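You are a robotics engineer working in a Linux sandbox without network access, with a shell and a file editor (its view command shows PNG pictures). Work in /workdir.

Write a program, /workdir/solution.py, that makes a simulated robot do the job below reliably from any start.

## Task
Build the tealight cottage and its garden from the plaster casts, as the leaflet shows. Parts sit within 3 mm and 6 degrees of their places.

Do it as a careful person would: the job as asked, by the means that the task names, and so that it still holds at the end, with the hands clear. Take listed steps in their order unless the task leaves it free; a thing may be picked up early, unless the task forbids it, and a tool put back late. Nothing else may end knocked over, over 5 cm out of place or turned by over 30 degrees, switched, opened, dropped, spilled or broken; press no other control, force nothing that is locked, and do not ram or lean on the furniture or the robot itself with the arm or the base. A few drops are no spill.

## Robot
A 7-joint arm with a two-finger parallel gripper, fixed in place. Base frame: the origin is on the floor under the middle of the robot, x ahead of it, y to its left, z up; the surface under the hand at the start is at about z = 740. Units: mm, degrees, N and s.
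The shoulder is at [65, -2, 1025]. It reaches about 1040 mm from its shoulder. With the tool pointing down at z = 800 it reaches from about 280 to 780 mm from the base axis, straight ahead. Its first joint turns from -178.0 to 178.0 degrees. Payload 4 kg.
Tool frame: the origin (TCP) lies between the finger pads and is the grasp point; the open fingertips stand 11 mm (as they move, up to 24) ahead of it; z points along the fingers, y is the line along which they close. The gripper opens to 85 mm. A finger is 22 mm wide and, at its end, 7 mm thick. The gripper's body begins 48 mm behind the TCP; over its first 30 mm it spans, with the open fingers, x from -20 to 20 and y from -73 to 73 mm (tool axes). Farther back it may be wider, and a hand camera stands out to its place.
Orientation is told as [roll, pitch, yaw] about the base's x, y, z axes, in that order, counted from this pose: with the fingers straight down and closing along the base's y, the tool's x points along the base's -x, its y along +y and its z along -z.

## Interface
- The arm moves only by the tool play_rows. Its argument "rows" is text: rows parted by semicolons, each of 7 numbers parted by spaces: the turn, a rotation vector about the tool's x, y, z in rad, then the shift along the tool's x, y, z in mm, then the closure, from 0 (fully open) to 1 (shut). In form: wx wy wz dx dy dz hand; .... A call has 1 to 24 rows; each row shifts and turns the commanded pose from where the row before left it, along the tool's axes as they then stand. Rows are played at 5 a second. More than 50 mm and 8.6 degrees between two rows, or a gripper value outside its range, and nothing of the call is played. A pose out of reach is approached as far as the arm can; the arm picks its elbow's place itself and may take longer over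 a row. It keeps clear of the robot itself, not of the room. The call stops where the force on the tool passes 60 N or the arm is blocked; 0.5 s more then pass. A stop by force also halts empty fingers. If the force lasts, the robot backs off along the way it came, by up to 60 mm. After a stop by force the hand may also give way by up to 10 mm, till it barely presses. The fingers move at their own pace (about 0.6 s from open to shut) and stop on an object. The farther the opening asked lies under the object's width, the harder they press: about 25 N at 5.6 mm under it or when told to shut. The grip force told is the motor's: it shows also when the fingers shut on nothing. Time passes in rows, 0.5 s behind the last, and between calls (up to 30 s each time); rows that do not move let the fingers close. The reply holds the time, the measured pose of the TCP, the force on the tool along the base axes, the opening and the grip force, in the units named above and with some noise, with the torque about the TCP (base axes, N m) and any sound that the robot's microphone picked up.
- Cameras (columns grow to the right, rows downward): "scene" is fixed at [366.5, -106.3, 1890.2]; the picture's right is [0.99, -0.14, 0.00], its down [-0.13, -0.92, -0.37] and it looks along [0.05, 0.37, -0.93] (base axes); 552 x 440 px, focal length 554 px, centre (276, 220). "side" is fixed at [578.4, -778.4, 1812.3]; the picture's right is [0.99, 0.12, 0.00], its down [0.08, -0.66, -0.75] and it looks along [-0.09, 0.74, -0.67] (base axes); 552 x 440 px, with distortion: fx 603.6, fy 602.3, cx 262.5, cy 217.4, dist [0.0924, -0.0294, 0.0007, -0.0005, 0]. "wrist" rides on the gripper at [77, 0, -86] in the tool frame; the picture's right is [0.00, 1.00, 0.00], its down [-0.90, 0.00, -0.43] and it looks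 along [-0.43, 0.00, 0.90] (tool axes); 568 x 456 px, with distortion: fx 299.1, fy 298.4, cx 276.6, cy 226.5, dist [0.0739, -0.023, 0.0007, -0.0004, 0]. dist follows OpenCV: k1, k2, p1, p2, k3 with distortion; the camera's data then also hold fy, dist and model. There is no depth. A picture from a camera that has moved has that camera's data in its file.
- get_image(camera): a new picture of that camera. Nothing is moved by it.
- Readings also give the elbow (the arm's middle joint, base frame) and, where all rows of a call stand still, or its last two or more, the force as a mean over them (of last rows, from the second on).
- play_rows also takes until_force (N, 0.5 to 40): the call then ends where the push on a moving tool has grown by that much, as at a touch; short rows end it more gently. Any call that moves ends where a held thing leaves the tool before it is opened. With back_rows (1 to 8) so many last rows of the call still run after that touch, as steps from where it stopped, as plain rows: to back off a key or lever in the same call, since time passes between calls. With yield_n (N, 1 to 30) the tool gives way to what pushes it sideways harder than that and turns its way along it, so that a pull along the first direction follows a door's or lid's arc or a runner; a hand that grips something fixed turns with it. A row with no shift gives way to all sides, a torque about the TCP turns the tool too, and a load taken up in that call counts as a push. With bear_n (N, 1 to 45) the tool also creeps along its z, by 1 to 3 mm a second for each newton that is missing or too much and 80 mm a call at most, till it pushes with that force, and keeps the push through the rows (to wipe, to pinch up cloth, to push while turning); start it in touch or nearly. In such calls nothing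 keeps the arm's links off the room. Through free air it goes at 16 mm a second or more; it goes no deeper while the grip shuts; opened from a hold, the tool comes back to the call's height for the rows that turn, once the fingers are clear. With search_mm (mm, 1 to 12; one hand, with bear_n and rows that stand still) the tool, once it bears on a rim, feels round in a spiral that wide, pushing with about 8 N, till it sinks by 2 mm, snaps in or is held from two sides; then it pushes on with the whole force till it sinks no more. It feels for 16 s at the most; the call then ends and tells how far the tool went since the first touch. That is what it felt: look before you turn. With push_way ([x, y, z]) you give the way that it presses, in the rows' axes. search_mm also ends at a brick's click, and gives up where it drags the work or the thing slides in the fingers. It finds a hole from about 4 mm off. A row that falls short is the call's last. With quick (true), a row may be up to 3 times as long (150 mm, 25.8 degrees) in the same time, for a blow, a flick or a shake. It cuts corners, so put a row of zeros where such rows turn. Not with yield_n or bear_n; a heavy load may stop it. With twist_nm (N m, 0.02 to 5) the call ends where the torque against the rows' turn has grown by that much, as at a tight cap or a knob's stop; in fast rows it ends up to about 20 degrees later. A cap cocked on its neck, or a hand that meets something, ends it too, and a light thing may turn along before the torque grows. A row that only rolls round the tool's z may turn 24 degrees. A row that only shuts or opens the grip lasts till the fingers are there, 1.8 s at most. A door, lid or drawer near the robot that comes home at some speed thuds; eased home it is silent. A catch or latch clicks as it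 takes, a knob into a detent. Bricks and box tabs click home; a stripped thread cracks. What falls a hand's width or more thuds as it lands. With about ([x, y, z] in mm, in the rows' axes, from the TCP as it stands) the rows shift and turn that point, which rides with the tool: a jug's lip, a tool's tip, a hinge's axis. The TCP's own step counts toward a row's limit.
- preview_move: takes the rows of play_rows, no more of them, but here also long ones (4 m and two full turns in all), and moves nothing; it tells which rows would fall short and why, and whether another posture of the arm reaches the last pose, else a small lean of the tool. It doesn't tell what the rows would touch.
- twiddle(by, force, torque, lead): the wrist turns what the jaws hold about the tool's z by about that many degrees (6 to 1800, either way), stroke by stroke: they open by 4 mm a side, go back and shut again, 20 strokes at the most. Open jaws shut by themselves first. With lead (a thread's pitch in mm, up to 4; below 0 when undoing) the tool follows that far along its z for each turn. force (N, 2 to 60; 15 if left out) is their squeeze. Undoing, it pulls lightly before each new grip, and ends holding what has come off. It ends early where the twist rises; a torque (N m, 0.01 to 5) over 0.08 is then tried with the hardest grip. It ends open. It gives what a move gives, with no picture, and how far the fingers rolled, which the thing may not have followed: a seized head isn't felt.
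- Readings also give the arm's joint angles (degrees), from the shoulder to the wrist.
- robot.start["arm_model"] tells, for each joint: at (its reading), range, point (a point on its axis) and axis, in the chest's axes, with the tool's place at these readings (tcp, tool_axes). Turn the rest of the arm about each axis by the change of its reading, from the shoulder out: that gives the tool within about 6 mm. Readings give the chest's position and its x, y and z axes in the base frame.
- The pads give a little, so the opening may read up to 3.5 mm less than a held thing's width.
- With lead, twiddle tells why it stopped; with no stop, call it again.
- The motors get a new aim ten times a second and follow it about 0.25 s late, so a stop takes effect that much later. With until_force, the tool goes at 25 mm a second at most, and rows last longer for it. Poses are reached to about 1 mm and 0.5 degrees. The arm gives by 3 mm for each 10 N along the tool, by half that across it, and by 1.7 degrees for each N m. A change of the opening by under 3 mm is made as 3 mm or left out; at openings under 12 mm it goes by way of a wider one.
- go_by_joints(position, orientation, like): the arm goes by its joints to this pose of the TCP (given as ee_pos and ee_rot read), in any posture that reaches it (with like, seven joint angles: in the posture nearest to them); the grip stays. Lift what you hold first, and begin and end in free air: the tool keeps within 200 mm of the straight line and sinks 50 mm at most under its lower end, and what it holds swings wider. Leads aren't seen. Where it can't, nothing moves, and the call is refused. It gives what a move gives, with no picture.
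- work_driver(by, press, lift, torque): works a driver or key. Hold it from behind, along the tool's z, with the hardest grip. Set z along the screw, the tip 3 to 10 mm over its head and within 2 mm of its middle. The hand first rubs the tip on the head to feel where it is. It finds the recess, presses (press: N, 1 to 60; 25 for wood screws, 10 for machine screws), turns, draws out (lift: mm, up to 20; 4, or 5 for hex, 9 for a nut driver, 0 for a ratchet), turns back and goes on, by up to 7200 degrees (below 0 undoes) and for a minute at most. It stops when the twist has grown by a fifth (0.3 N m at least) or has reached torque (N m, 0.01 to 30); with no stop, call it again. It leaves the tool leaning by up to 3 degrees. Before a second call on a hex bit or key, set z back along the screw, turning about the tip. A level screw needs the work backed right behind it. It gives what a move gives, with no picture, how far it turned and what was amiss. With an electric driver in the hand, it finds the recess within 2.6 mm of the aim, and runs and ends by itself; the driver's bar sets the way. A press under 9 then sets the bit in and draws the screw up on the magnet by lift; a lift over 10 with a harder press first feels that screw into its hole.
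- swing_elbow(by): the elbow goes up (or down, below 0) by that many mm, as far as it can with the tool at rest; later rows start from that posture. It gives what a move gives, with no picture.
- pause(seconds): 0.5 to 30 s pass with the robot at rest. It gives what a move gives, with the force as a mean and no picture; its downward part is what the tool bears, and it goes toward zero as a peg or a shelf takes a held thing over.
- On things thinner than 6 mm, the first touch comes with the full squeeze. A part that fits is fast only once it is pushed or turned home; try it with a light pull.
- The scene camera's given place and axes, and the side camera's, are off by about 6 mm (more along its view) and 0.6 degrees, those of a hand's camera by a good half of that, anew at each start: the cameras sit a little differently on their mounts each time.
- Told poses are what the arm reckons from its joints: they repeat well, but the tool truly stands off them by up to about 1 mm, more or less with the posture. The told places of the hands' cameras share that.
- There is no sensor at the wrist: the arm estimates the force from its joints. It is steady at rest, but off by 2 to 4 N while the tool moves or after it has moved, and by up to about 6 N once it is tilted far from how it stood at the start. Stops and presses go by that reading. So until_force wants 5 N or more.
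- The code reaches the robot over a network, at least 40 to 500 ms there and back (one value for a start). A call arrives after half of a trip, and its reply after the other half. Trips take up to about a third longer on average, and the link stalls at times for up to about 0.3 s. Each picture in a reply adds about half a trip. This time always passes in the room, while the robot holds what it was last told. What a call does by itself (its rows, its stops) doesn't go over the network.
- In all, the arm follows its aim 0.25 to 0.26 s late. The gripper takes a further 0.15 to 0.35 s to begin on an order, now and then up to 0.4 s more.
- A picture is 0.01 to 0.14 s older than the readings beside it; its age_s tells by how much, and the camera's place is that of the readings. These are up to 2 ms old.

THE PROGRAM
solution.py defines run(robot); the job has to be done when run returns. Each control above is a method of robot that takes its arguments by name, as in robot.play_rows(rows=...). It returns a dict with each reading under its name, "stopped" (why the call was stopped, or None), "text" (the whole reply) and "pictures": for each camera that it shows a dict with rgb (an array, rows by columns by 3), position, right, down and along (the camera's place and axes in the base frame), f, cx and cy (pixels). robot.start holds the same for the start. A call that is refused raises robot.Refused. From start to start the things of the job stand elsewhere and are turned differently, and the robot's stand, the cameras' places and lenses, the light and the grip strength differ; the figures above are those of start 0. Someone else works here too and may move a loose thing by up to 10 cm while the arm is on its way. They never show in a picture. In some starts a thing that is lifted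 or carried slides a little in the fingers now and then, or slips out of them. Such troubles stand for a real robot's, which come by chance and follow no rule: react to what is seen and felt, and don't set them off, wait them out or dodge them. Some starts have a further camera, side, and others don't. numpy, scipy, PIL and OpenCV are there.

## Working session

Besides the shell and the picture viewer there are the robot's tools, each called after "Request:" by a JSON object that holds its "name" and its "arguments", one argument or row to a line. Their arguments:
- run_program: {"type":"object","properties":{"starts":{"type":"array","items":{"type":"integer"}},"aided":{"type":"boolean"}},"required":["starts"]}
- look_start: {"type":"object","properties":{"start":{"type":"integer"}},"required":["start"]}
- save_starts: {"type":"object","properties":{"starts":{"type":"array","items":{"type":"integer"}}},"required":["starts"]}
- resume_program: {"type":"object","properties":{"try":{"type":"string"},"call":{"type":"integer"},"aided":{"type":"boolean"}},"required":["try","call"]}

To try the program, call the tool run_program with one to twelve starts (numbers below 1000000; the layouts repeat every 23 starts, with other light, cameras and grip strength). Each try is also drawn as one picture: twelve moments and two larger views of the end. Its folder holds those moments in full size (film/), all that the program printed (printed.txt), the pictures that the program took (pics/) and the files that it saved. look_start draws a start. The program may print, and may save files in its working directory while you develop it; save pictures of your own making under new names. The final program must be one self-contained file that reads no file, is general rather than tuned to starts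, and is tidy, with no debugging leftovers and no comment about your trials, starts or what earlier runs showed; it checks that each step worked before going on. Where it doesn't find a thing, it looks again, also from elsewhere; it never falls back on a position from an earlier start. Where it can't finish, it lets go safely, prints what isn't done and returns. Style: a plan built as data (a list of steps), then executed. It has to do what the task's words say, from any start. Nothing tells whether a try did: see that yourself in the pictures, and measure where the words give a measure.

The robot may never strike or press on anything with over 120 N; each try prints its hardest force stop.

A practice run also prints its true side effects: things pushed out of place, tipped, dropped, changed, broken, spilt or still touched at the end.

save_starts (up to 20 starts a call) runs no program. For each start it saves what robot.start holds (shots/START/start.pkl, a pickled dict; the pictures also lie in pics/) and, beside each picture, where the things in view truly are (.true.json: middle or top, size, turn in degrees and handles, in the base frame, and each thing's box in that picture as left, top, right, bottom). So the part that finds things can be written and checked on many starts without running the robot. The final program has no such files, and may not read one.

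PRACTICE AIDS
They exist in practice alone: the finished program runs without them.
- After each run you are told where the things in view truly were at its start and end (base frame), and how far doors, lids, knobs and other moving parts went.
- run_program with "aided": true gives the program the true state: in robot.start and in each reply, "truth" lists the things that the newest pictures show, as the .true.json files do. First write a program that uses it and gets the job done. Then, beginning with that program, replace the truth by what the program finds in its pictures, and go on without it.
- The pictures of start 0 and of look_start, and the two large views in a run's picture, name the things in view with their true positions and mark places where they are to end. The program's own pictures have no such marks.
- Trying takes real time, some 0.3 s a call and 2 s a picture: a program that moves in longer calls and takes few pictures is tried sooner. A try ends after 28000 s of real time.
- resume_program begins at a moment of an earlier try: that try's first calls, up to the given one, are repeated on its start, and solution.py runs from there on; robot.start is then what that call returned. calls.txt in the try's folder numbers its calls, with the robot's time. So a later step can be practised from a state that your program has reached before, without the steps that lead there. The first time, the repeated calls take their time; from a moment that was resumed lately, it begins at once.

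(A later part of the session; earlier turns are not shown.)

```bash
cd /workdir && cat src/b_view.py src/d_hand.py
```

```text
# ---------------------------------------------------------------- pictures

PIXEL_ORIGIN = -0.5
CHROMA_WEIGHT = 1.5
EDGE_FLOOR = 3.0
CHANCE, STRAY_RIDGE = 0.45, 0.12
DIRECTIONS = 12


class View:
    """One picture with its camera. `told` is the camera's pose as reported, `T` as calibrated."""

    def __init__(self, picture, correction=np.eye(4)):
        self.rgb = np.asarray(picture["rgb"])
        axes = np.array([picture["right"], picture["down"], picture["along"]], float).T
        self.told = pose(picture["position"], Rotation.from_matrix(axes).as_matrix())
        self.T = self.told @ correction
        self.focal = np.array([picture["f"], picture.get("fy", picture["f"])], float)
        self.middle = np.array([picture["cx"], picture["cy"]], float) + PIXEL_ORIGIN
        self.dist = np.array(picture.get("dist", np.zeros(5)), float)
        self.size = np.array(self.rgb.shape[1::-1])
        self.screens = []

    @property
    def eye(self):
        return self.T[:3, 3]

    def pixels(self, local):
        """Pixels of points in the camera's frame."""
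        k1, k2, p1, p2, k3 = self.dist
        z = np.maximum(local[..., 2], 1e-3)
        x, y = np.clip(local[..., 0] / z, -1.6, 1.6), np.clip(local[..., 1] / z, -1.6, 1.6)
        r2 = x * x + y * y
        radial = 1 + r2 * (k1 + r2 * (k2 + r2 * k3))
        u = x * radial + 2 * p1 * x * y + p2 * (r2 + 2 * x * x)
        v = y * radial + p1 * (r2 + 2 * y * y) + 2 * p2 * x * y
        return np.stack([u, v], axis=-1) * self.focal + self.middle

    def project(self, points):
        return self.pixels(apply(inv(self.T), points))

    def within(self, pixels, margin=0):
        return ((pixels >= margin) & (pixels <= self.size - 1 - margin)).all(axis=-1)

    def rays(self, pixels):
        plain = (np.asarray(pixels, float).reshape(-1, 1, 2) - self.middle) / self.focal
        plain = cv2.undistortPoints(plain, np.eye(3), self.dist).reshape(-1, 2)
        return np.c_[plain, np.ones(len(plain))] @ self.T[:3, :3].T

    def on_level(self, pixels, z):
        rays = self.rays(pixels)
        return self.eye + rays * ((z - self.eye[2]) / np.minimum(rays[:, 2:], -1e-3))

    @cached_property
    def tones(self):
        """Brightness and two colour differences, as floats."""
        return cv2.cvtColor(self.rgb.astype(np.float32), cv2.COLOR_RGB2YCrCb)

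    def sample(self, image, pixels, how=cv2.INTER_LINEAR):
        grid = pixels.reshape(-1, pixels.shape[-2], 2).astype(np.float32)
        values = cv2.remap(image, grid[..., 0], grid[..., 1], how, borderMode=cv2.BORDER_REPLICATE)
        return values.reshape(pixels.shape[:-1] + image.shape[2:])

    def edges_of(self, shape, T, others=()):
        """A placed shape's visible edge points (own frame), with their pixels and normals in the picture."""
        points, tangents = shape.seen_from(apply(inv(T), self.eye))
        world = apply(T, points)
        pixels = self.project(world)
        way = self.project(world + 0.2 * tangents @ T[:3, :3].T) - pixels
        keep = self.within(pixels, 4) & (apply(inv(self.T), world)[:, 2] > 20)
        normals = unit(way)[:, ::-1] * (1, -1)
        for other, place in list(others) + self.screens:
            if keep.any():
                back = inv(place)
                keep[keep] = ~other.hides(apply(back, self.eye), apply(back, world[keep]))
        weights = np.minimum(np.linalg.norm(way, axis=1) / 0.2 * shape.step / 3, 1)
        if shape.matt and keep.any():
            covered = paint(np.zeros(self.rgb.shape[:2], np.uint8), [self.project(apply(T, s.points)) for s in shape.material], 1)
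            weights[self.sample(cv2.erode(covered, np.ones((5, 5))), pixels[None])[0] > 0] *= 0.2
        return points[keep], pixels[keep], normals[keep], weights[keep]

    @cached_property
    def ridges(self):
        """How clearly an edge runs through each pixel: a picture for each direction, one below the other."""
        tones = self.tones * np.float32([1, CHROMA_WEIGHT, CHROMA_WEIGHT]) ** 0.5
        dx, dy = (cv2.Sobel(tones, cv2.CV_32F, *order, scale=0.25) for order in ((1, 0), (0, 1)))
        xx, xy, yy = (cv2.GaussianBlur((a * b).sum(-1), (0, 0), 0.7) for a, b in ((dx, dx), (dx, dy), (dy, dy)))
        pictures = []
        for angle in np.arange(DIRECTIONS, dtype=np.float32) * np.pi / DIRECTIONS:
            c, s = np.cos(angle), np.sin(angle)
            power = np.maximum(xx * c * c + xy * 2 * c * s + yy * s * s, 0)
            step = np.sqrt(power)
            beside = sum(cv2.warpAffine(step, np.c_[np.eye(2), (k * c, k * s)], step.shape[::-1], borderMode=cv2.BORDER_REPLICATE)
                         for k in (-2, 2)) / 2
            pictures.append(np.maximum(step - beside, 0) / (step + 4) * (power / (xx + yy + 1e-3)) ** 2)
        return np.vstack(pictures)

    @cached_property
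    def wide_ridges(self):
        return cv2.dilate(self.ridges, np.ones((3, 3))) - 0.05

    def scan(self, shape, T, ways, steps, others, coarse=False):
        """Shifts a shape by some steps along some directions, and heeds the edges that this moves in the picture.

        Returns how much more clearly than by chance they show at each step, and their weight.
        """
        points, pixels, normals, weights = self.edges_of(shape, T, others)
        if not len(points):
            return np.zeros(len(steps)), 0.0
        world = apply(T, points)
        rates = np.linalg.norm([((self.project(world + way) - pixels) * normals).sum(1) for way in ways], axis=0)
        weights = weights * np.minimum(rates, 0.8) ** 2
        moved = self.project(world + (steps @ ways)[:, None])
        shown = self.within(moved, 2)
        moved[..., 1] += self.size[1] * (np.round(np.arctan2(*normals.T[::-1]) / np.pi * DIRECTIONS) % DIRECTIONS)
        return (self.sample(self.wide_ridges if coarse else self.ridges, moved) - STRAY_RIDGE) * shown @ weights, weights.sum()

    def find_edges(self, pixels, normals, reach):
        """Looks along the normals for steps in the picture: their distances and strengths."""
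        steps = np.arange(-reach - 1, reach + 1.01, 0.5)
        across = pixels[:, None] + steps[:, None] * normals[:, None]
        along = (normals[:, ::-1] * (1, -1))[:, None]
        profile = sum(self.sample(self.tones, across + k * along, cv2.INTER_CUBIC) for k in (-1.3, 0, 1.3)) / 3
        slope = (profile[:, 3:] + profile[:, 2:-1] - profile[:, 1:-2] - profile[:, :-3]) / 2
        strength = np.sqrt(slope[..., 0] ** 2 + CHROMA_WEIGHT * (slope[..., 1:] ** 2).sum(-1))
        places = (steps[1:-2] + steps[2:-1]) / 2
        left, mid, right = strength[:, :-2], strength[:, 1:-1], strength[:, 2:]
        merit = np.sqrt(mid) * ((mid >= left) & (mid > right)) * np.exp(-0.5 * (places[1:-1] / (0.6 * reach)) ** 2)
        rows, best = np.arange(len(pixels)), merit.argmax(axis=1)
        a, b, c = left[rows, best], mid[rows, best], right[rows, best]
        found = places[1:-1][best] + 0.25 * (a - c) / np.minimum(a - 2 * b + c, -1e-6)
        return np.clip(found, -reach, reach), b * (merit[rows, best] > 0)


def paint(image, outlines, value):
    for outline in outlines:
        hull = cv2.convexHull(np.clip(outline, -4000, 4000).astype(np.float32))
        cv2.fillConvexPoly(image, np.round(hull * 8).astype(np.int32), value, shift=3)
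    return image


def crowded(pixels, normals, gap=2.6):
    """Marks edge points that have another edge running close beside them in the picture."""
    marks = np.zeros(len(pixels), bool)
    i, j = cKDTree(pixels).query_pairs(5.0, output_type="ndarray").T
    apart = np.abs(((pixels[j] - pixels[i]) * normals[i]).sum(1))
    sideways = np.abs(((pixels[j] - pixels[i]) * normals[i][:, ::-1] * (1, -1)).sum(1))
    close = (np.abs((normals[i] * normals[j]).sum(1)) > 0.9) & (apart > 0.35 + 0.2 * sideways) & (apart < gap)
    marks[i[close]] = marks[j[close]] = True
    return marks


Fit = namedtuple("Fit", "values support evidence")


def fit_edges(scenes, sigmas, start=None, reaches=(6, 4, 2.5, 2, 2)):
    """Finds the numbers that lay the models' edges on those of the pictures.

    scenes(values) lists (view, camera pose, shape, pose, other bodies); sigmas tell how far each
    number is expected to lie from zero. The result also holds the share of the edges that were met,
    and how many more were met than chance would give.
    """
    sigmas = np.asarray(sigmas, float)
    free = np.flatnonzero(sigmas > 0)
    values = np.zeros(len(sigmas)) if start is None else np.array(start, float)
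    for reach in reaches:
        targets = []
        for view, camera, shape, T, others in scenes(values):
            view.T = camera
            points, pixels, normals, weights = view.edges_of(shape, T, others)
            if len(points):
                weights = weights * np.where(crowded(pixels, normals), 0.1, 1)
                found, strength = view.find_edges(pixels, normals, reach)
                clear = strength ** 2 / (strength ** 2 + EDGE_FLOOR ** 2)
                targets.append((points, normals, (pixels * normals).sum(1) + found, weights, clear))
            else:
                targets.append((points, normals, weights, weights, weights))
        weights, clear = (np.concatenate([t[k] for t in targets]) for k in (3, 4))
        if weights.sum() < 5:
            return Fit(values, 0.0, 0.0)

        def misses(trial):
            return np.concatenate([(view.pixels(apply(inv(camera) @ T, t[0])) * t[1]).sum(1) - t[2]
                                   for (view, camera, _, T, _), t in zip(scenes(trial), targets)])

        miss = misses(values)
        slopes = np.stack([(misses(values + 0.01 * np.eye(len(values))[k]) - miss) / 0.01 for k in free], axis=1)
        step = np.zeros(len(free))
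        for scale in np.geomspace(reach / 2, reach / 6, 6):
            trust = weights * clear / (1 + ((miss + slopes @ step) / scale) ** 2) ** 2
            normal = slopes.T @ (slopes * trust[:, None]) + np.diag(sigmas[free] ** -2.0)
            step = -np.linalg.solve(normal, slopes.T @ (trust * miss) + values[free] / sigmas[free] ** 2)
        values[free] += step
        miss = miss + slopes @ step
    met = weights * clear * (np.abs(miss) < 0.8)
    return Fit(values, float(met.sum() / weights.sum()), float(met.sum() - CHANCE * weights.sum()))
# ---------------------------------------------------------------- the hand and the arm

CAMERA_MOUNT = pose((76.6, 0, -86.4), spin((0, -25.5, 0)) @ spin((0, 0, 90)))
WIDEST = 85.0
PAD_WIDTH, PAD_LENGTH = 22.0, 37.3
SHIFT_STEP, TURN_STEP = 1.0, 0.5
FIRM_SQUEEZE, HARD_SQUEEZE, WEAK_JAWS = 14.0, 28.0, 19.5


def fingertips(opening):
    """How far the fingertips stand ahead of the TCP; the fingers swing on links."""
    return np.sqrt(57.5 ** 2 - (opening / 2 - 5.7) ** 2) - 33.2


def link(a, b, radius, width):
    """A bar between two pivots in y and z."""
    angles = np.arange(8) * np.pi / 4
    return prism([(y + radius * np.cos(t), z + radius * np.sin(t)) for y, z in (a, b) for t in angles], width)


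def pad_outline(opening):
    """A pad's face in the tool's x and z."""
    tip, edge = fingertips(opening), PAD_WIDTH / 2
    half = [(edge, tip - PAD_LENGTH), (edge, tip - 3.6), (edge - 1.1, tip - 1.1), (edge - 3.6, tip)]
    return np.array(half + [(-x, z) for x, z in half[::-1]])


@lru_cache(maxsize=None)
def hand_shape(opening):
    """The gripper at a whole-numbered opening, with its cameras and the wrist."""
    tip, y = fingertips(opening), opening / 2
    swing = 0.8 * (1 - opening / WIDEST)
    elbow = (30.6 + 31.5 * np.cos(swing) + 4.1 * np.sin(swing), -83.5 + 31.5 * np.sin(swing) - 4.1 * np.cos(swing))
    finger = [Solid([(x, y + thick, z) for x, z in pad_outline(opening) for thick in (0, 6.6)]),
              box(15, (y + 6.6, y + 13.5), (tip - 40, tip - 5)),
              link((y + 8, tip - 44.5), (y + 24, tip - 51), 6.5, 28),
              link((y + 25.5, tip - 51), elbow, 7.5, 26),
              link((y + 8, tip - 44.5), (13.2, -77.5), 6.5, 39)]
    body = [prism([(-16, -50), (16, -50), (-43, -85), (43, -85), (-38, -108), (38, -108)], 36),
            lathe([(38, -105), (39, -262)], sides=12), lathe([(60, -258), (60, -360)], sides=12),
            box((-55, -30), 36, (-125, -86)), box((30, 82), 94, (-170, -144)), box((35, 70), 12, (-130, -102)),
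            box(27, 27, (-28, -2)).moved(CAMERA_MOUNT)]
    return Shape(finger + [s.moved(turn(z=180)) for s in finger] + body, step=4.0)


@lru_cache(maxsize=None)
def finger_screen(opening):
    """The fingers, slightly enlarged, as they block the hand camera's view."""
    solids = hand_shape(opening).solids[:11]
    return Shape([Solid(s.points + 0.7 * np.sign(s.points - s.points.mean(0))) for s in solids])


# The stretch left in the arm, the wrist's distance from the first axis, the elbow's height, the wrist's
# bend (in all, and in the arm's plane) and the last joint's roll.
Posture = namedtuple("Posture", "slack radius elbow bend nod roll")


class Trouble(Exception):
    """A step has gone wrong in a way that a fresh look and another attempt may mend."""


class Arm:
    """Moves the tool, and keeps its last measured pose."""

    def __init__(self, robot):
        self.robot = robot
        model = robot.start["arm_model"]
        joints = np.array(model["point"]) + robot.start["chest position"]
        self.shoulder = np.r_[joints[0, :2], joints[1, 2]]
        self.upper, self.fore = np.linalg.norm(joints[3] - joints[1]), np.linalg.norm(joints[5] - joints[3])
        self.wrist = np.linalg.norm(np.subtract(model["tcp"], model["point"][5]))
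        self.correction = np.eye(4)
        self.bias = np.zeros(3)
        self.closure, self.strength = 0.0, np.inf
        self.note(robot.start)

    def note(self, reply):
        self.pose = pose(np.array(reply["ee_pos"]) + self.bias, from_euler(reply["ee_rot"]))
        self.opening, self.squeeze = reply["opening"], reply["finger_force"]
        self.force = np.array(reply["ft_force"])
        _, upright, swivel, _, _, bend, self.roll = reply["joint angles"]
        self.twisted = upright < -30 or abs(swivel) > 70 or bend < 5
        self.elbow = reply["elbow"][2]

    def look(self):
        """A picture from the hand; it also tells the tool's pose more finely than the readings do."""
        view = View(self.robot.get_image(camera="wrist")["pictures"]["wrist"], self.correction)
        view.tool, view.opening = view.told @ inv(CAMERA_MOUNT), self.opening
        view.screens = [(finger_screen(int(round(self.opening))), view.tool)]
        self.bias = self.bias + view.tool[:3, 3] - self.pose[:3, 3]
        self.pose = view.tool
        return view

    def posture(self, T):
        """How the arm stands at some poses, with its elbow up."""
        T = np.asarray(T)
        z = T[..., :3, 2]
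        span = T[..., :3, 3] - self.wrist * z - self.shoulder
        length = np.linalg.norm(span, axis=-1, keepdims=True)
        along = span / length
        above = unit(UP - along * along[..., 2:])
        cosine = np.clip((self.fore ** 2 + length ** 2 - self.upper ** 2) / (2 * self.fore * length), -1, 1)
        forearm = along * cosine - above * np.sqrt(1 - cosine ** 2)
        hinge = np.cross(forearm, z)
        straight = (forearm * z).sum(-1)
        return Posture(slack=self.upper + self.fore - length[..., 0],
                       radius=np.linalg.norm(span[..., :2], axis=-1),
                       elbow=self.shoulder[2] + span[..., 2] - self.fore * forearm[..., 2],
                       bend=np.degrees(np.arccos(np.clip(straight, -1, 1))),
                       nod=np.degrees(np.arctan2((hinge * np.cross(above, along)).sum(-1), straight)),
                       roll=np.degrees(np.arctan2((hinge * T[..., :3, 0]).sum(-1), -(hinge * T[..., :3, 1]).sum(-1))))

    def strain(self, T):
        """How awkward poses are for the arm: 0 if easy, infinite if out of its reach or apt to flip the wrist."""
        slack, radius, _, bend, nod, roll = self.posture(T)
        cost = (np.maximum(35 - slack, 0) / 30 + np.maximum(np.abs(roll) - 130, 0) / 30
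                + np.maximum(bend - 100, 0) / 15 + np.maximum(32 - nod, 0) / 12)
        beyond = (slack < 7) | (slack > 460) | (radius < 130) | (bend > 113) | (nod < 12) | (np.abs(roll) > 165)
        return np.where(beyond, np.inf, cost)

    def polar(self, T, roll=None):
        """A pose as azimuth, radius, height, the tool's lean (two numbers) and its twist."""
        v = T[:3, 3] - self.shoulder
        local = spin((0, 0, -heading(v))) @ T[:3, :3]
        tilt = unit(np.cross(-UP, local[:, 2])) * np.degrees(np.arccos(np.clip(-local[2, 2], -1, 1)))
        twist = heading((spin(-tilt) @ local)[:, 0])
        roll = float(self.posture(T).roll) if roll is None else roll
        return np.array([heading(v), np.hypot(*v[:2]), T[2, 3], tilt[0], tilt[1], roll + wrap(twist - roll)])

    def from_polar(self, q):
        around = spin((0, 0, q[0]))
        return pose(np.r_[self.shoulder[:2] + q[1] * around[:2, 0], q[2]],
                    around @ spin((q[3], q[4], 0)) @ spin((0, 0, q[5] + 180)) @ TOOL_DOWN)

    def arc(self, start, goal, roll=None, pace=1.0):
        """Poses round the robot from one pose to another, which keep the last joint within its range."""
        a, b = self.polar(start, roll), self.polar(goal)
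        d = b - a
        distance = np.linalg.norm([np.radians(d[0]) * max(a[1], b[1]), d[1], d[2]])
        angle = abs(d[0] + d[5]) + 2 * np.hypot(d[3], d[4]) + abs(d[0]) * np.radians(max(np.hypot(*a[3:5]), np.hypot(*b[3:5])))
        return [self.from_polar(a + d * t) for t in eased(max(distance / 45, angle / 7.8) / pace)]

    def within_reach(self, T):
        """The pose, drawn toward the robot as far as the arm's length requires."""
        inward = unit((self.shoulder - T[:3, 3]) * (1, 1, 0))
        for _ in range(4):
            T = shift(*inward * max(9 - self.posture(T).slack, 0)) @ T
        return T

    def rows(self, start, poses):
        """The text of the rows; what rounding takes from one row is given to the next."""
        rows = []
        for T in poses:
            d = offset(start, T)
            way, turned = d[:3].round(1), np.radians(d[3:]).round(3)
            start = start @ nudge(np.r_[way, np.degrees(turned)])
            rows.append("%.3f %.3f %.3f %.1f %.1f %.1f %.3f" % (*turned, *way, self.closure))
        return ";".join(rows)

    def play(self, poses, rest=0, **options):
        """Runs through poses and stands still for some rows. Returns why the arm stopped early, if it did."""
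        start = self.pose
        poses = list(poses) + [(list(poses) or [start])[-1]] * rest
        for chunk in np.array_split(np.arange(len(poses)), -(-len(poses) // 24)):
            part = [poses[i] for i in chunk]
            reply = self.robot.play_rows(rows=self.rows(start, part), **options)
            self.note(reply)
            start = part[-1]
            if reply["stopped"]:
                return reply["stopped"]
            if not options and self.short_of(start):
                self.raise_elbow()
                self.note(self.robot.play_rows(rows=self.rows(self.pose, line(self.pose, start, 15)[:24])))
                if self.short_of(start):
                    return "fell short"
        return None

    def short_of(self, goal):
        miss = offset(goal, self.pose)
        return np.linalg.norm(miss[:3]) > 12 or np.linalg.norm(miss[3:]) > 4

    def move(self, poses, rest=1, **options):
        stopped = self.play(poses, rest, **options)
        if stopped:
            raise Trouble(f"the arm stopped: {stopped}")

    def nearest(self, goal, points, weights, way):
        """The arm moves by whole steps only. This is the pose among them that best brings some points on the
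        tool onto the lines through their goals; a slight lean makes up for a fraction of a step."""
        now, wanted = euler(self.pose), apply(goal, points)
        steps = np.round(wrap(euler(goal) - now) / TURN_STEP) + list(itertools.product(range(-2, 3), repeat=3))
        options = []
        for angles in now + TURN_STEP * steps:
            T = pose(self.pose[:3, 3], from_euler(angles))
            needed = np.average(wanted - apply(T, points), axis=0, weights=weights)
            T = shift(*np.round(needed / SHIFT_STEP) * SHIFT_STEP) @ T
            options.append((stray(T, goal, points, weights, way) ** 2 + (0.12 * np.linalg.norm(offset(goal, T)[3:])) ** 2, T))
        return min(options, key=lambda option: option[0])[1]

    def jaws(self, opening):
        self.closure = float(np.clip(1 - opening / WIDEST, 0, 1))
        self.play([], rest=1)
        self.play([], rest=1)

    def gauge_strength(self):
        """Shuts the empty jaws to learn how strong they are."""
        self.jaws(0)
        self.strength = self.squeeze
        self.jaws(WIDEST)

    def grip(self, width):
        """Closes on a part. Strong jaws would crush plaster: they touch it first and then tighten by steps,
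        and start over if the squeeze has turned out hard."""
        if self.strength < WEAK_JAWS:
            return self.jaws(0)
        for attempt in range(4):
            if attempt:
                self.jaws(width + 3)
            for under in (0.8, 2.4, 4.0, 5.6, width):
                self.jaws(width - under)
                if self.squeeze > FIRM_SQUEEZE:
                    break
            if self.squeeze < HARD_SQUEEZE or not self.holds(width):
                return

    @property
    def carries(self):
        return self.squeeze > FIRM_SQUEEZE / 3 and self.opening > 2

    def holds(self, width):
        return self.carries and abs(self.opening + 1 - width) < 4

    def raise_elbow(self):
        """The elbow drifts sideways as the arm moves; this puts it back up."""
        sag = float(self.posture(self.pose).elbow - self.elbow)
        if sag > 8:
            self.note(self.robot.swing_elbow(by=round(sag) + 10))
            trace("elbow", round(sag), round(float(self.posture(self.pose).elbow - self.elbow)))

    def unwind(self):
        """Brings an arm that has got into a twisted posture back to a plain one, high over the table."""
        azimuth = self.polar(self.pose)[0]
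        for radius in (480, 400, 560, 480):
            T = self.from_polar([azimuth, radius, 1120, 0, 0, 0])
            with contextlib.suppress(self.robot.Refused):
                return self.note(self.robot.go_by_joints(position=T[:3, 3].tolist(), orientation=euler(T).tolist(),
                                                         like=[azimuth, 20, 0, 75, 0, 85, 0]))
            self.raise_elbow()
            self.play(self.arc(self.pose, T, self.roll)[:6], rest=1)
        raise Trouble("the arm is stuck in its posture")


def euler(T):
    return Rotation.from_matrix(T[:3, :3] @ TOOL_DOWN).as_euler("xyz", degrees=True)


def from_euler(angles):
    return Rotation.from_euler("xyz", angles, degrees=True).as_matrix() @ TOOL_DOWN


def stray(T, goal, points, weights, way):
    """How far some points on the tool lie beside the lines through their goals, as a root mean square."""
    beside = np.cross(apply(T, points) - apply(goal, points), way)
    return np.sqrt(np.average((beside ** 2).sum(1), weights=weights))


def line(start, goal, step=25.0):
    d = offset(start, goal)
    rows = max(np.linalg.norm(d[:3]) / step, np.linalg.norm(d[3:]) / 6)
    return [start @ nudge(d * t) for t in eased(rows)] if rows > 0.01 else []


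def eased(rows):
    """Shares of a way, row by row, that start and end softly; no step is longer than 1 / rows."""
    count = int(np.ceil(rows))
    steps = np.ones(max(count, 1)) if count < 2 else np.r_[0.3, 0.7, np.ones(count - 2), 0.65, 0.35, 0.1]
    return np.cumsum(steps) / steps.sum()
```

```bash
cd /workdir && cat src/e_find.py
```

```text
# ---------------------------------------------------------------- finding things on the table

CELL = 2.0
LOOSE_HEIGHT = 72.0
TINT_SPREAD = np.array([0.25, 0.15, 0.5])
LEAFLET_PROFILE = [(-3, 0), (125, 265), (300, 265), (300, 0)]


class Thing:
    """Something in the room: one of the kit's kinds, or clutter (kind None) that only has to be avoided."""

    def __init__(self, kind, T, shape=None):
        self.kind, self.T, self.shape = kind, T, shape or kind.shape

    @property
    def centre(self):
        return apply(self.T, self.shape.centre)

    @property
    def body(self):
        return self.shape, self.T


def tints(rgb):
    """Per pixel, on log scales: blue against red, green against both, and brightness."""
    r, g, b = np.log(cv2.GaussianBlur(rgb.astype(np.float32), (0, 0), 0.7) + 6).transpose(2, 0, 1)
    return np.dstack([b - r, g - (r + b) / 2, (r + g + b) / 3])


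def table_tint(views):
    """The colour of the table top, which is the bluest large area in the pictures."""
    values = np.vstack([tints(view.rgb)[::4, ::4].reshape(-1, 3) for view in views])
    return np.median(values[values[:, 0] > np.percentile(values[:, 0], 92) - 0.12], axis=0)


def is_table(tint):
    """For tints taken relative to the table's."""
    return np.hypot(np.minimum(tint[..., 0], tint[..., 0] / 2), 1.3 * tint[..., 1]) < 0.165


def without_specks(mask, least):
    _, labels, stats, _ = cv2.connectedComponentsWithStats(mask.astype(np.uint8), connectivity=4)
    return mask & (stats[:, cv2.CC_STAT_AREA] >= least)[labels]


def table_outline(view):
    """The table's rough outline, from a fixed camera's picture."""
    top = is_table(tints(view.rgb) - table_tint([view]))
    top = without_specks(cv2.morphologyEx(top.astype(np.uint8), cv2.MORPH_OPEN, np.ones((5, 5))) > 0, 1500)
    return cv2.convexHull(view.on_level(np.argwhere(top)[::5, ::-1], TABLE)[:, :2].astype(np.float32))


def grown(mask, cells):
    return cv2.dilate(mask.astype(np.uint8), np.ones((2 * cells + 1, 2 * cells + 1))) > 0


def cast_on_table(eye, points):
    """Where the lines from an eye through points meet the table."""
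    return eye[:2] + (points[:, :2] - eye[:2]) * (eye[2] - TABLE) / np.maximum(eye[2] - points[:, 2:], 20)


def hand_mask(view):
    shape, tool = view.screens[0]
    mask = paint(np.zeros(view.rgb.shape[:2], np.uint8), [view.project(apply(tool, s.points)) for s in shape.solids], 1)
    return grown(mask, 7)


class Chart:
    """Pictures laid flat on the table. In each layer, 1 is covered by something, -1 bare and 0 unknown."""

    def __init__(self, views, table):
        reach = np.vstack([view.eye[:2] + 1.1 * (view.eye[2] - TABLE) * np.array([[-1], [1]]) for view in views])
        self.origin = reach.min(0)
        cells = np.stack(np.meshgrid(*(np.arange(a, b, CELL) for a, b in zip(self.origin, reach.max(0)))), axis=-1)
        points = np.dstack([cells, np.full(cells.shape[:2], TABLE)])
        self.eyes, self.layers, self.tints = [view.eye for view in views], [], []
        self.bare = np.zeros(cells.shape[:2], bool)
        for view in views:
            pixels = view.project(points)
            tint = view.sample(tints(view.rgb) - table.astype(np.float32), pixels)
            seen = view.within(pixels, 2) & (view.sample(hand_mask(view).astype(np.uint8), pixels) == 0)
            bare = without_specks(seen & is_table(tint), 300 / CELL ** 2)
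            tint[..., 2] -= np.median(tint[bare, 2]) if bare.any() else 0
            self.layers.append(np.where(bare, -1, seen).astype(np.int8))
            self.tints.append(tint.astype(np.float16))
            self.bare |= seen & ~grown(without_specks(seen & ~bare, 80 / CELL ** 2), 1)
        self.top = cv2.convexHull(np.argwhere(cv2.erode(self.bare.astype(np.uint8), np.ones((7, 7))))[:, ::-1])[:, 0]
        inside = paint(np.zeros(self.bare.shape, np.uint8), [self.top], 1)
        for layer in self.layers:
            layer *= inside.astype(np.int8)

    def cells(self, xy):
        return (np.asarray(xy)[..., :2] - self.origin) / CELL

    def shadow(self, k, shape, T):
        return [self.cells(cast_on_table(self.eyes[k], apply(T, s.points))) for s in shape.material]

    def explain(self, thing):
        """Takes a thing's outline out of each layer."""
        for k, layer in enumerate(self.layers):
            mask = paint(np.zeros(layer.shape, np.uint8), self.shadow(k, *thing.body), 1)
            layer[grown(mask, 2) & (layer > 0)] = 0
        foot = paint(np.zeros(self.bare.shape, np.uint8), [self.cells(apply(thing.T, thing.shape.corners))], 1)
        self.bare |= grown(foot, 3)

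    def blobs(self):
        """The patches of table that no picture shows bare, the largest first, as lists of cells."""
        covered = ((np.array(self.layers) > 0).any(axis=0) & ~self.bare).astype(np.uint8)
        count, labels = cv2.connectedComponents(cv2.morphologyEx(covered, cv2.MORPH_OPEN, np.ones((3, 3))), connectivity=4)
        cells = np.argwhere(labels)
        found = [cells[labels[tuple(cells.T)] == k][:, ::-1] for k in range(1, count)]
        return sorted((b for b in found if len(b) * CELL ** 2 > 90), key=len, reverse=True)

    def tint_of(self, blob):
        x, y = blob.T
        return np.median(np.vstack([t[y, x][layer[y, x] > 0] for t, layer in zip(self.tints, self.layers)]).astype(float), axis=0)

    def match(self, blob, shape, T):
        """Slides a posed shape over a blob: how well its outline agrees at best (-1 to 1), and its pose there."""
        low, high = blob.min(0), blob.max(0)
        middle = (low + high) // 2
        play = np.maximum((high - low - np.ptp(apply(T, shape.corners)[:, :2], axis=0) / CELL) // 2, 0).astype(int) + 4
        T = shift(*(self.origin + middle * CELL), TABLE) @ T
        agreed = known = 0.0
        for k, layer in enumerate(self.layers):
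            if layer[blob[:, 1], blob[:, 0]].mean() > 0.3:
                outlines = self.shadow(k, shape, T)
                corner = np.floor(np.vstack(outlines).min(0)).astype(int) - 4
                size = np.ceil(np.vstack(outlines).max(0)).astype(int) + 5 - corner
                inner = paint(np.zeros(size[::-1], np.uint8), [o - corner for o in outlines], 1)
                outer = cv2.dilate(inner, np.ones((7, 7))).astype(np.float32)
                window = cv2.warpAffine(layer.astype(np.int16), np.c_[np.eye(2), play - corner].astype(float),
                                        tuple(map(int, size + 2 * play)), flags=cv2.INTER_NEAREST).astype(np.float32)
                agreed = agreed + cv2.matchTemplate(window, 2 * inner - outer, cv2.TM_CCORR)
                known = known + cv2.matchTemplate(0.85 * np.abs(window) + 0.15, outer, cv2.TM_CCORR)
        if np.isscalar(known):
            return -1.0, T
        y, x = np.unravel_index(np.argmax(agreed / known), known.shape)
        return float((agreed / known)[y, x]), shift(*(CELL * (np.array([x, y]) - play))) @ T

    def recognise(self, blob, kind):
        """How well a blob reads as a thing of this kind, and the thing."""
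        odd = 0.04 * (((self.tint_of(blob) - kind.tint) / TINT_SPREAD) ** 2).sum()
        angle = cv2.minAreaRect(blob)[2]
        merit, best = 0.0, None
        for n, rest in enumerate(kind.rests):
            foot = cv2.contourArea(cv2.convexHull(apply(rest, kind.shape.corners)[:, :2].astype(np.float32)))
            if odd < 0.35 and 0.2 * foot < len(blob) * CELL ** 2 < 2 * foot + 6000:
                yaws = [0] if kind.turns is ROUND and abs(rest[2, 2]) > 0.99 else range(0, 360 if n else 180, 15)
                for yaw in yaws:
                    score, T = self.match(blob, kind.shape, turn(z=angle + yaw) @ rest)
                    if score - odd - 0.08 * (n > 0) > merit:
                        merit, best = score - odd - 0.08 * (n > 0), Thing(kind, T)
        return merit, best

    def find(self, wanted):
        """Finds things of the wanted kinds (listed as often as they occur), the surest first."""
        wanted, found = list(wanted), []
        for _ in range(2):
            readings = [(*self.recognise(blob, kind), n) for n, blob in enumerate(self.blobs()) for kind in set(wanted)]
            taken = set()
            for merit, thing, n in sorted(readings, key=lambda r: -r[0]):
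                if merit > 0.55 and n not in taken and thing.kind in wanted:
                    taken.add(n)
                    wanted.remove(thing.kind)
                    found.append(thing)
                    self.explain(thing)
            if not taken:
                break
        return found

    def leaflet(self, robot):
        """The leaflet's stand, if it shows: a very large patch with a straight edge toward the robot."""
        for blob in self.blobs()[:1]:
            if len(blob) * CELL ** 2 > 45000:
                rim = self.origin + CELL * blob[grown(self.bare, 1)[blob[:, 1], blob[:, 0]]]
                lines = []
                for yaw in heading(rim.mean(0) - robot[:2]) + np.arange(-55, 55, 0.5):
                    back, along = (rim @ spin((0, 0, yaw))[:2, :2]).T
                    steps = np.round(back / 4)
                    values, counts = np.unique(steps, return_counts=True)
                    front = 4 * values[counts.argmax()]
                    lines.append((counts.max(), yaw, front, along[np.abs(back - front) < 6]))
                _, yaw, front, along = max(lines, key=lambda line: line[0])
                points = [(front + back, end, z) for end in (along.min(), along.max()) for back, z in LEAFLET_PROFILE]
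                thing = Thing(None, flat(0, 0, TABLE, yaw), Shape([Solid(points)]))
                self.explain(thing)
                return [thing]
        return []

    def clutter(self):
        """Whatever else covers the table, as boxes to keep clear of."""
        things = []
        for blob in self.blobs():
            middle, size, yaw = cv2.minAreaRect(blob)
            place = flat(*(self.origin + CELL * np.array(middle)), TABLE, yaw)
            things.append(Thing(None, place, Shape([box(*(CELL * np.array(size) + 2), (0, LOOSE_HEIGHT))])))
        return things


Sighting = namedtuple("Sighting", "support T evidence")


def locate(kind, T, views, sigmas, others=(), reaches=(6, 4, 2.5, 2, 2), axes=None):
    """Refines a pose by edges. The sigmas hold for motions in `axes`, by default upright at the thing's middle."""
    frame = shift(*apply(T, kind.shape.centre)) if axes is None else axes
    local = inv(frame) @ T
    fit = fit_edges(lambda d: [(view, view.T, kind.shape, frame @ nudge(d) @ local, others) for view in views], sigmas, reaches=reaches)
    return Sighting(fit.support, frame @ nudge(fit.values) @ local, fit.evidence)


def lookalikes(kind, T):
    """A part's pose, followed by those in which it has the same outline."""
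    middle = shift(*kind.shape.centre)
    return [T] + [T @ middle @ twin @ inv(middle) for twin in kind.twins]


def lengthwise(kind, T, views, others, reach):
    """A long part's sides match at any shift along them. This is the pose along it at which its ends show best."""
    way = unit(max(T[:3, :3].T * np.ptp(kind.shape.corners, axis=0)[:, None] * (1, 1, 0), key=np.linalg.norm))
    steps = np.arange(-reach, reach, 0.25)[:, None]
    return shift(*way * steps[sum(view.scan(kind.shape, T, way[None], steps, others)[0] for view in views).argmax()]) @ T


def lattice(xs, zs):
    return np.array(list(itertools.product(xs, zs)), float)


def slips(view, shape, hold, pivot, downs, others):
    """Searches the plane of the pads for a held part, which may have slid and may have swung about a pivot.

    It slides most easily downward; `downs` are the angles to the tool's z that this has had since the grasp.
    Yields three motions in the tool's frame, with their merits: none, the best such slide, and the best of all.
    """
    def merits(angle, steps, coarse):
        swung = view.tool @ about(pivot, (0, angle, 0))
        clarity = view.scan(shape, swung @ hold, swung[:3, :3].T[::2], steps, others, coarse)[0] / weight
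        far, way = np.hypot(*steps.T), wrap(np.degrees(np.arctan2(*steps.T)), 180)
        aside = far * np.sin(np.radians(np.abs(way - np.clip(way, min(downs), max(downs)))))
        return clarity - 0.002 * far - 0.012 * aside - 0.004 * abs(angle)

    def best(angles, steps):
        table = np.array([merits(angle, steps, False) for angle in angles])
        i, k = np.unravel_index(table.argmax(), table.shape)
        return merits(angles[i], steps[[k]], True)[0], about(pivot, (0, angles[i], 0)) @ shift(steps[k, 0], 0, steps[k, 1])

    weight = max(view.scan(shape, view.tool @ hold, view.tool[:3, :3].T[::2], np.zeros((1, 2)), others)[1], 3)
    yield best([0], np.zeros((1, 2)))
    ways = np.radians(np.linspace(min(downs), max(downs), int(np.ptp(downs) / 5) + 1))
    yield best([0], np.array([(far * np.sin(way), far * np.cos(way)) for way in ways for far in np.arange(-6, 24, 0.25)]))
    angles, steps, found = np.arange(-36, 37, 1.5), lattice(range(-8, 9), range(-8, 25)), []
    table = np.array([merits(angle, steps, True) for angle in angles])
    for _ in range(5):
        i, k = np.unravel_index(table.argmax(), table.shape)
        table[np.ix_(np.abs(angles - angles[i]) < 2, np.linalg.norm(steps - steps[k], axis=1) < 1.5)] = -1
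        found.append(best(angles[i] + np.arange(-1, 1.1, 0.5), steps[k] + lattice(*[np.arange(-1, 1.1, 0.25)] * 2)))
    yield max(found, key=lambda slip: slip[0])


def redness(thing, views, others):
    """How red a wall is where a door would be."""
    values = [0.0]
    for view in views:
        eye = apply(inv(thing.T), view.eye)
        points = apply(thing.T, [(x, 3.5 * np.sign(eye[1]), z) for x in (-4, 0, 4) for z in range(13, 32, 3)])
        pixels = view.project(points)
        shown = view.within(pixels, 3) & (abs(unit(eye)[1]) > 0.2)
        for shape, T in list(others) + view.screens:
            shown &= ~shape.hides(apply(inv(T), view.eye), apply(inv(T), points))
        values += list(-view.sample(tints(view.rgb), pixels)[shown, 1])
    return np.median(values)


def racked_parts(rack, views, wanted):
    """The parts of the wanted kinds that stand or lean in the rack.

    The two long walls share one outline. A short wall fits onto one end of it, so it has to fit clearly better.
    """
    odds = {FENCE: 0.0, SIDE_WALL: 0.0, WINDOW_WALL: 0.05}
    kinds = [kind for kind in odds if kind in wanted or kind is WINDOW_WALL and DOOR_WALL in wanted]
    found = {}
    for n in list(range(len(SLOTS))) * 2:
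        found.pop(n, None)
        place, others = rack.T @ SLOTS[n], [t.body for t in (rack, *found.values())]
        fits = []
        for kind, tilt in itertools.product(kinds, (0, -11, 11)):
            middle = place @ about((0, 0, 5), (tilt, 0, 0))
            for T in [lengthwise(kind, middle, views, others, 45)] + [middle] * (tilt == 0):
                fit = locate(kind, T, views, [4, 0.7, 0, 2 * bool(tilt), 0, 0.7], others, (6, 3, 2), axes=place)
                fits.append((fit.support + odds[kind] - 0.1 * bool(tilt), Thing(kind, fit.T)))
        support, thing = max(fits, key=lambda fit: fit[0])
        trace("slot", n, thing.kind.name, np.round([f[0] for f in fits], 2), offset(place, thing.T).round(1))
        if support > 0.65:
            found[n] = thing
    for thing in found.values():
        if thing.kind is WINDOW_WALL and redness(thing, views, [t.body for t in (rack, *found.values()) if t is not thing]) > 0.04:
            thing.kind = DOOR_WALL
    return list(found.values())


def calibrate(far, near, guess):
    """Fits the base and the hand camera's mount together. Returns (support, base pose, camera correction)."""
    results = []
    for T in (guess, guess @ BASE.twins[0]):
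        def scenes(views):
            return lambda d: [(view, view.told @ nudge(d[6:]), BASE.shape, T @ nudge(d[:6]), ()) for view in views]
        sigmas = [8, 8, 0, 0, 0, 4, 4, 4, 4, 0.4, 0.4, 0.4]
        fit = fit_edges(scenes(far), sigmas, reaches=(10, 7, 4))
        fit = fit_edges(scenes(far + near), sigmas, fit.values, reaches=(8, 6, 4, 3))
        fit = fit_edges(scenes(near), sigmas, fit.values, reaches=(3, 2, 2))
        results.append((fit.support, T @ nudge(fit.values[:6]), nudge(fit.values[6:])))
    return max(results, key=lambda r: r[0])
```

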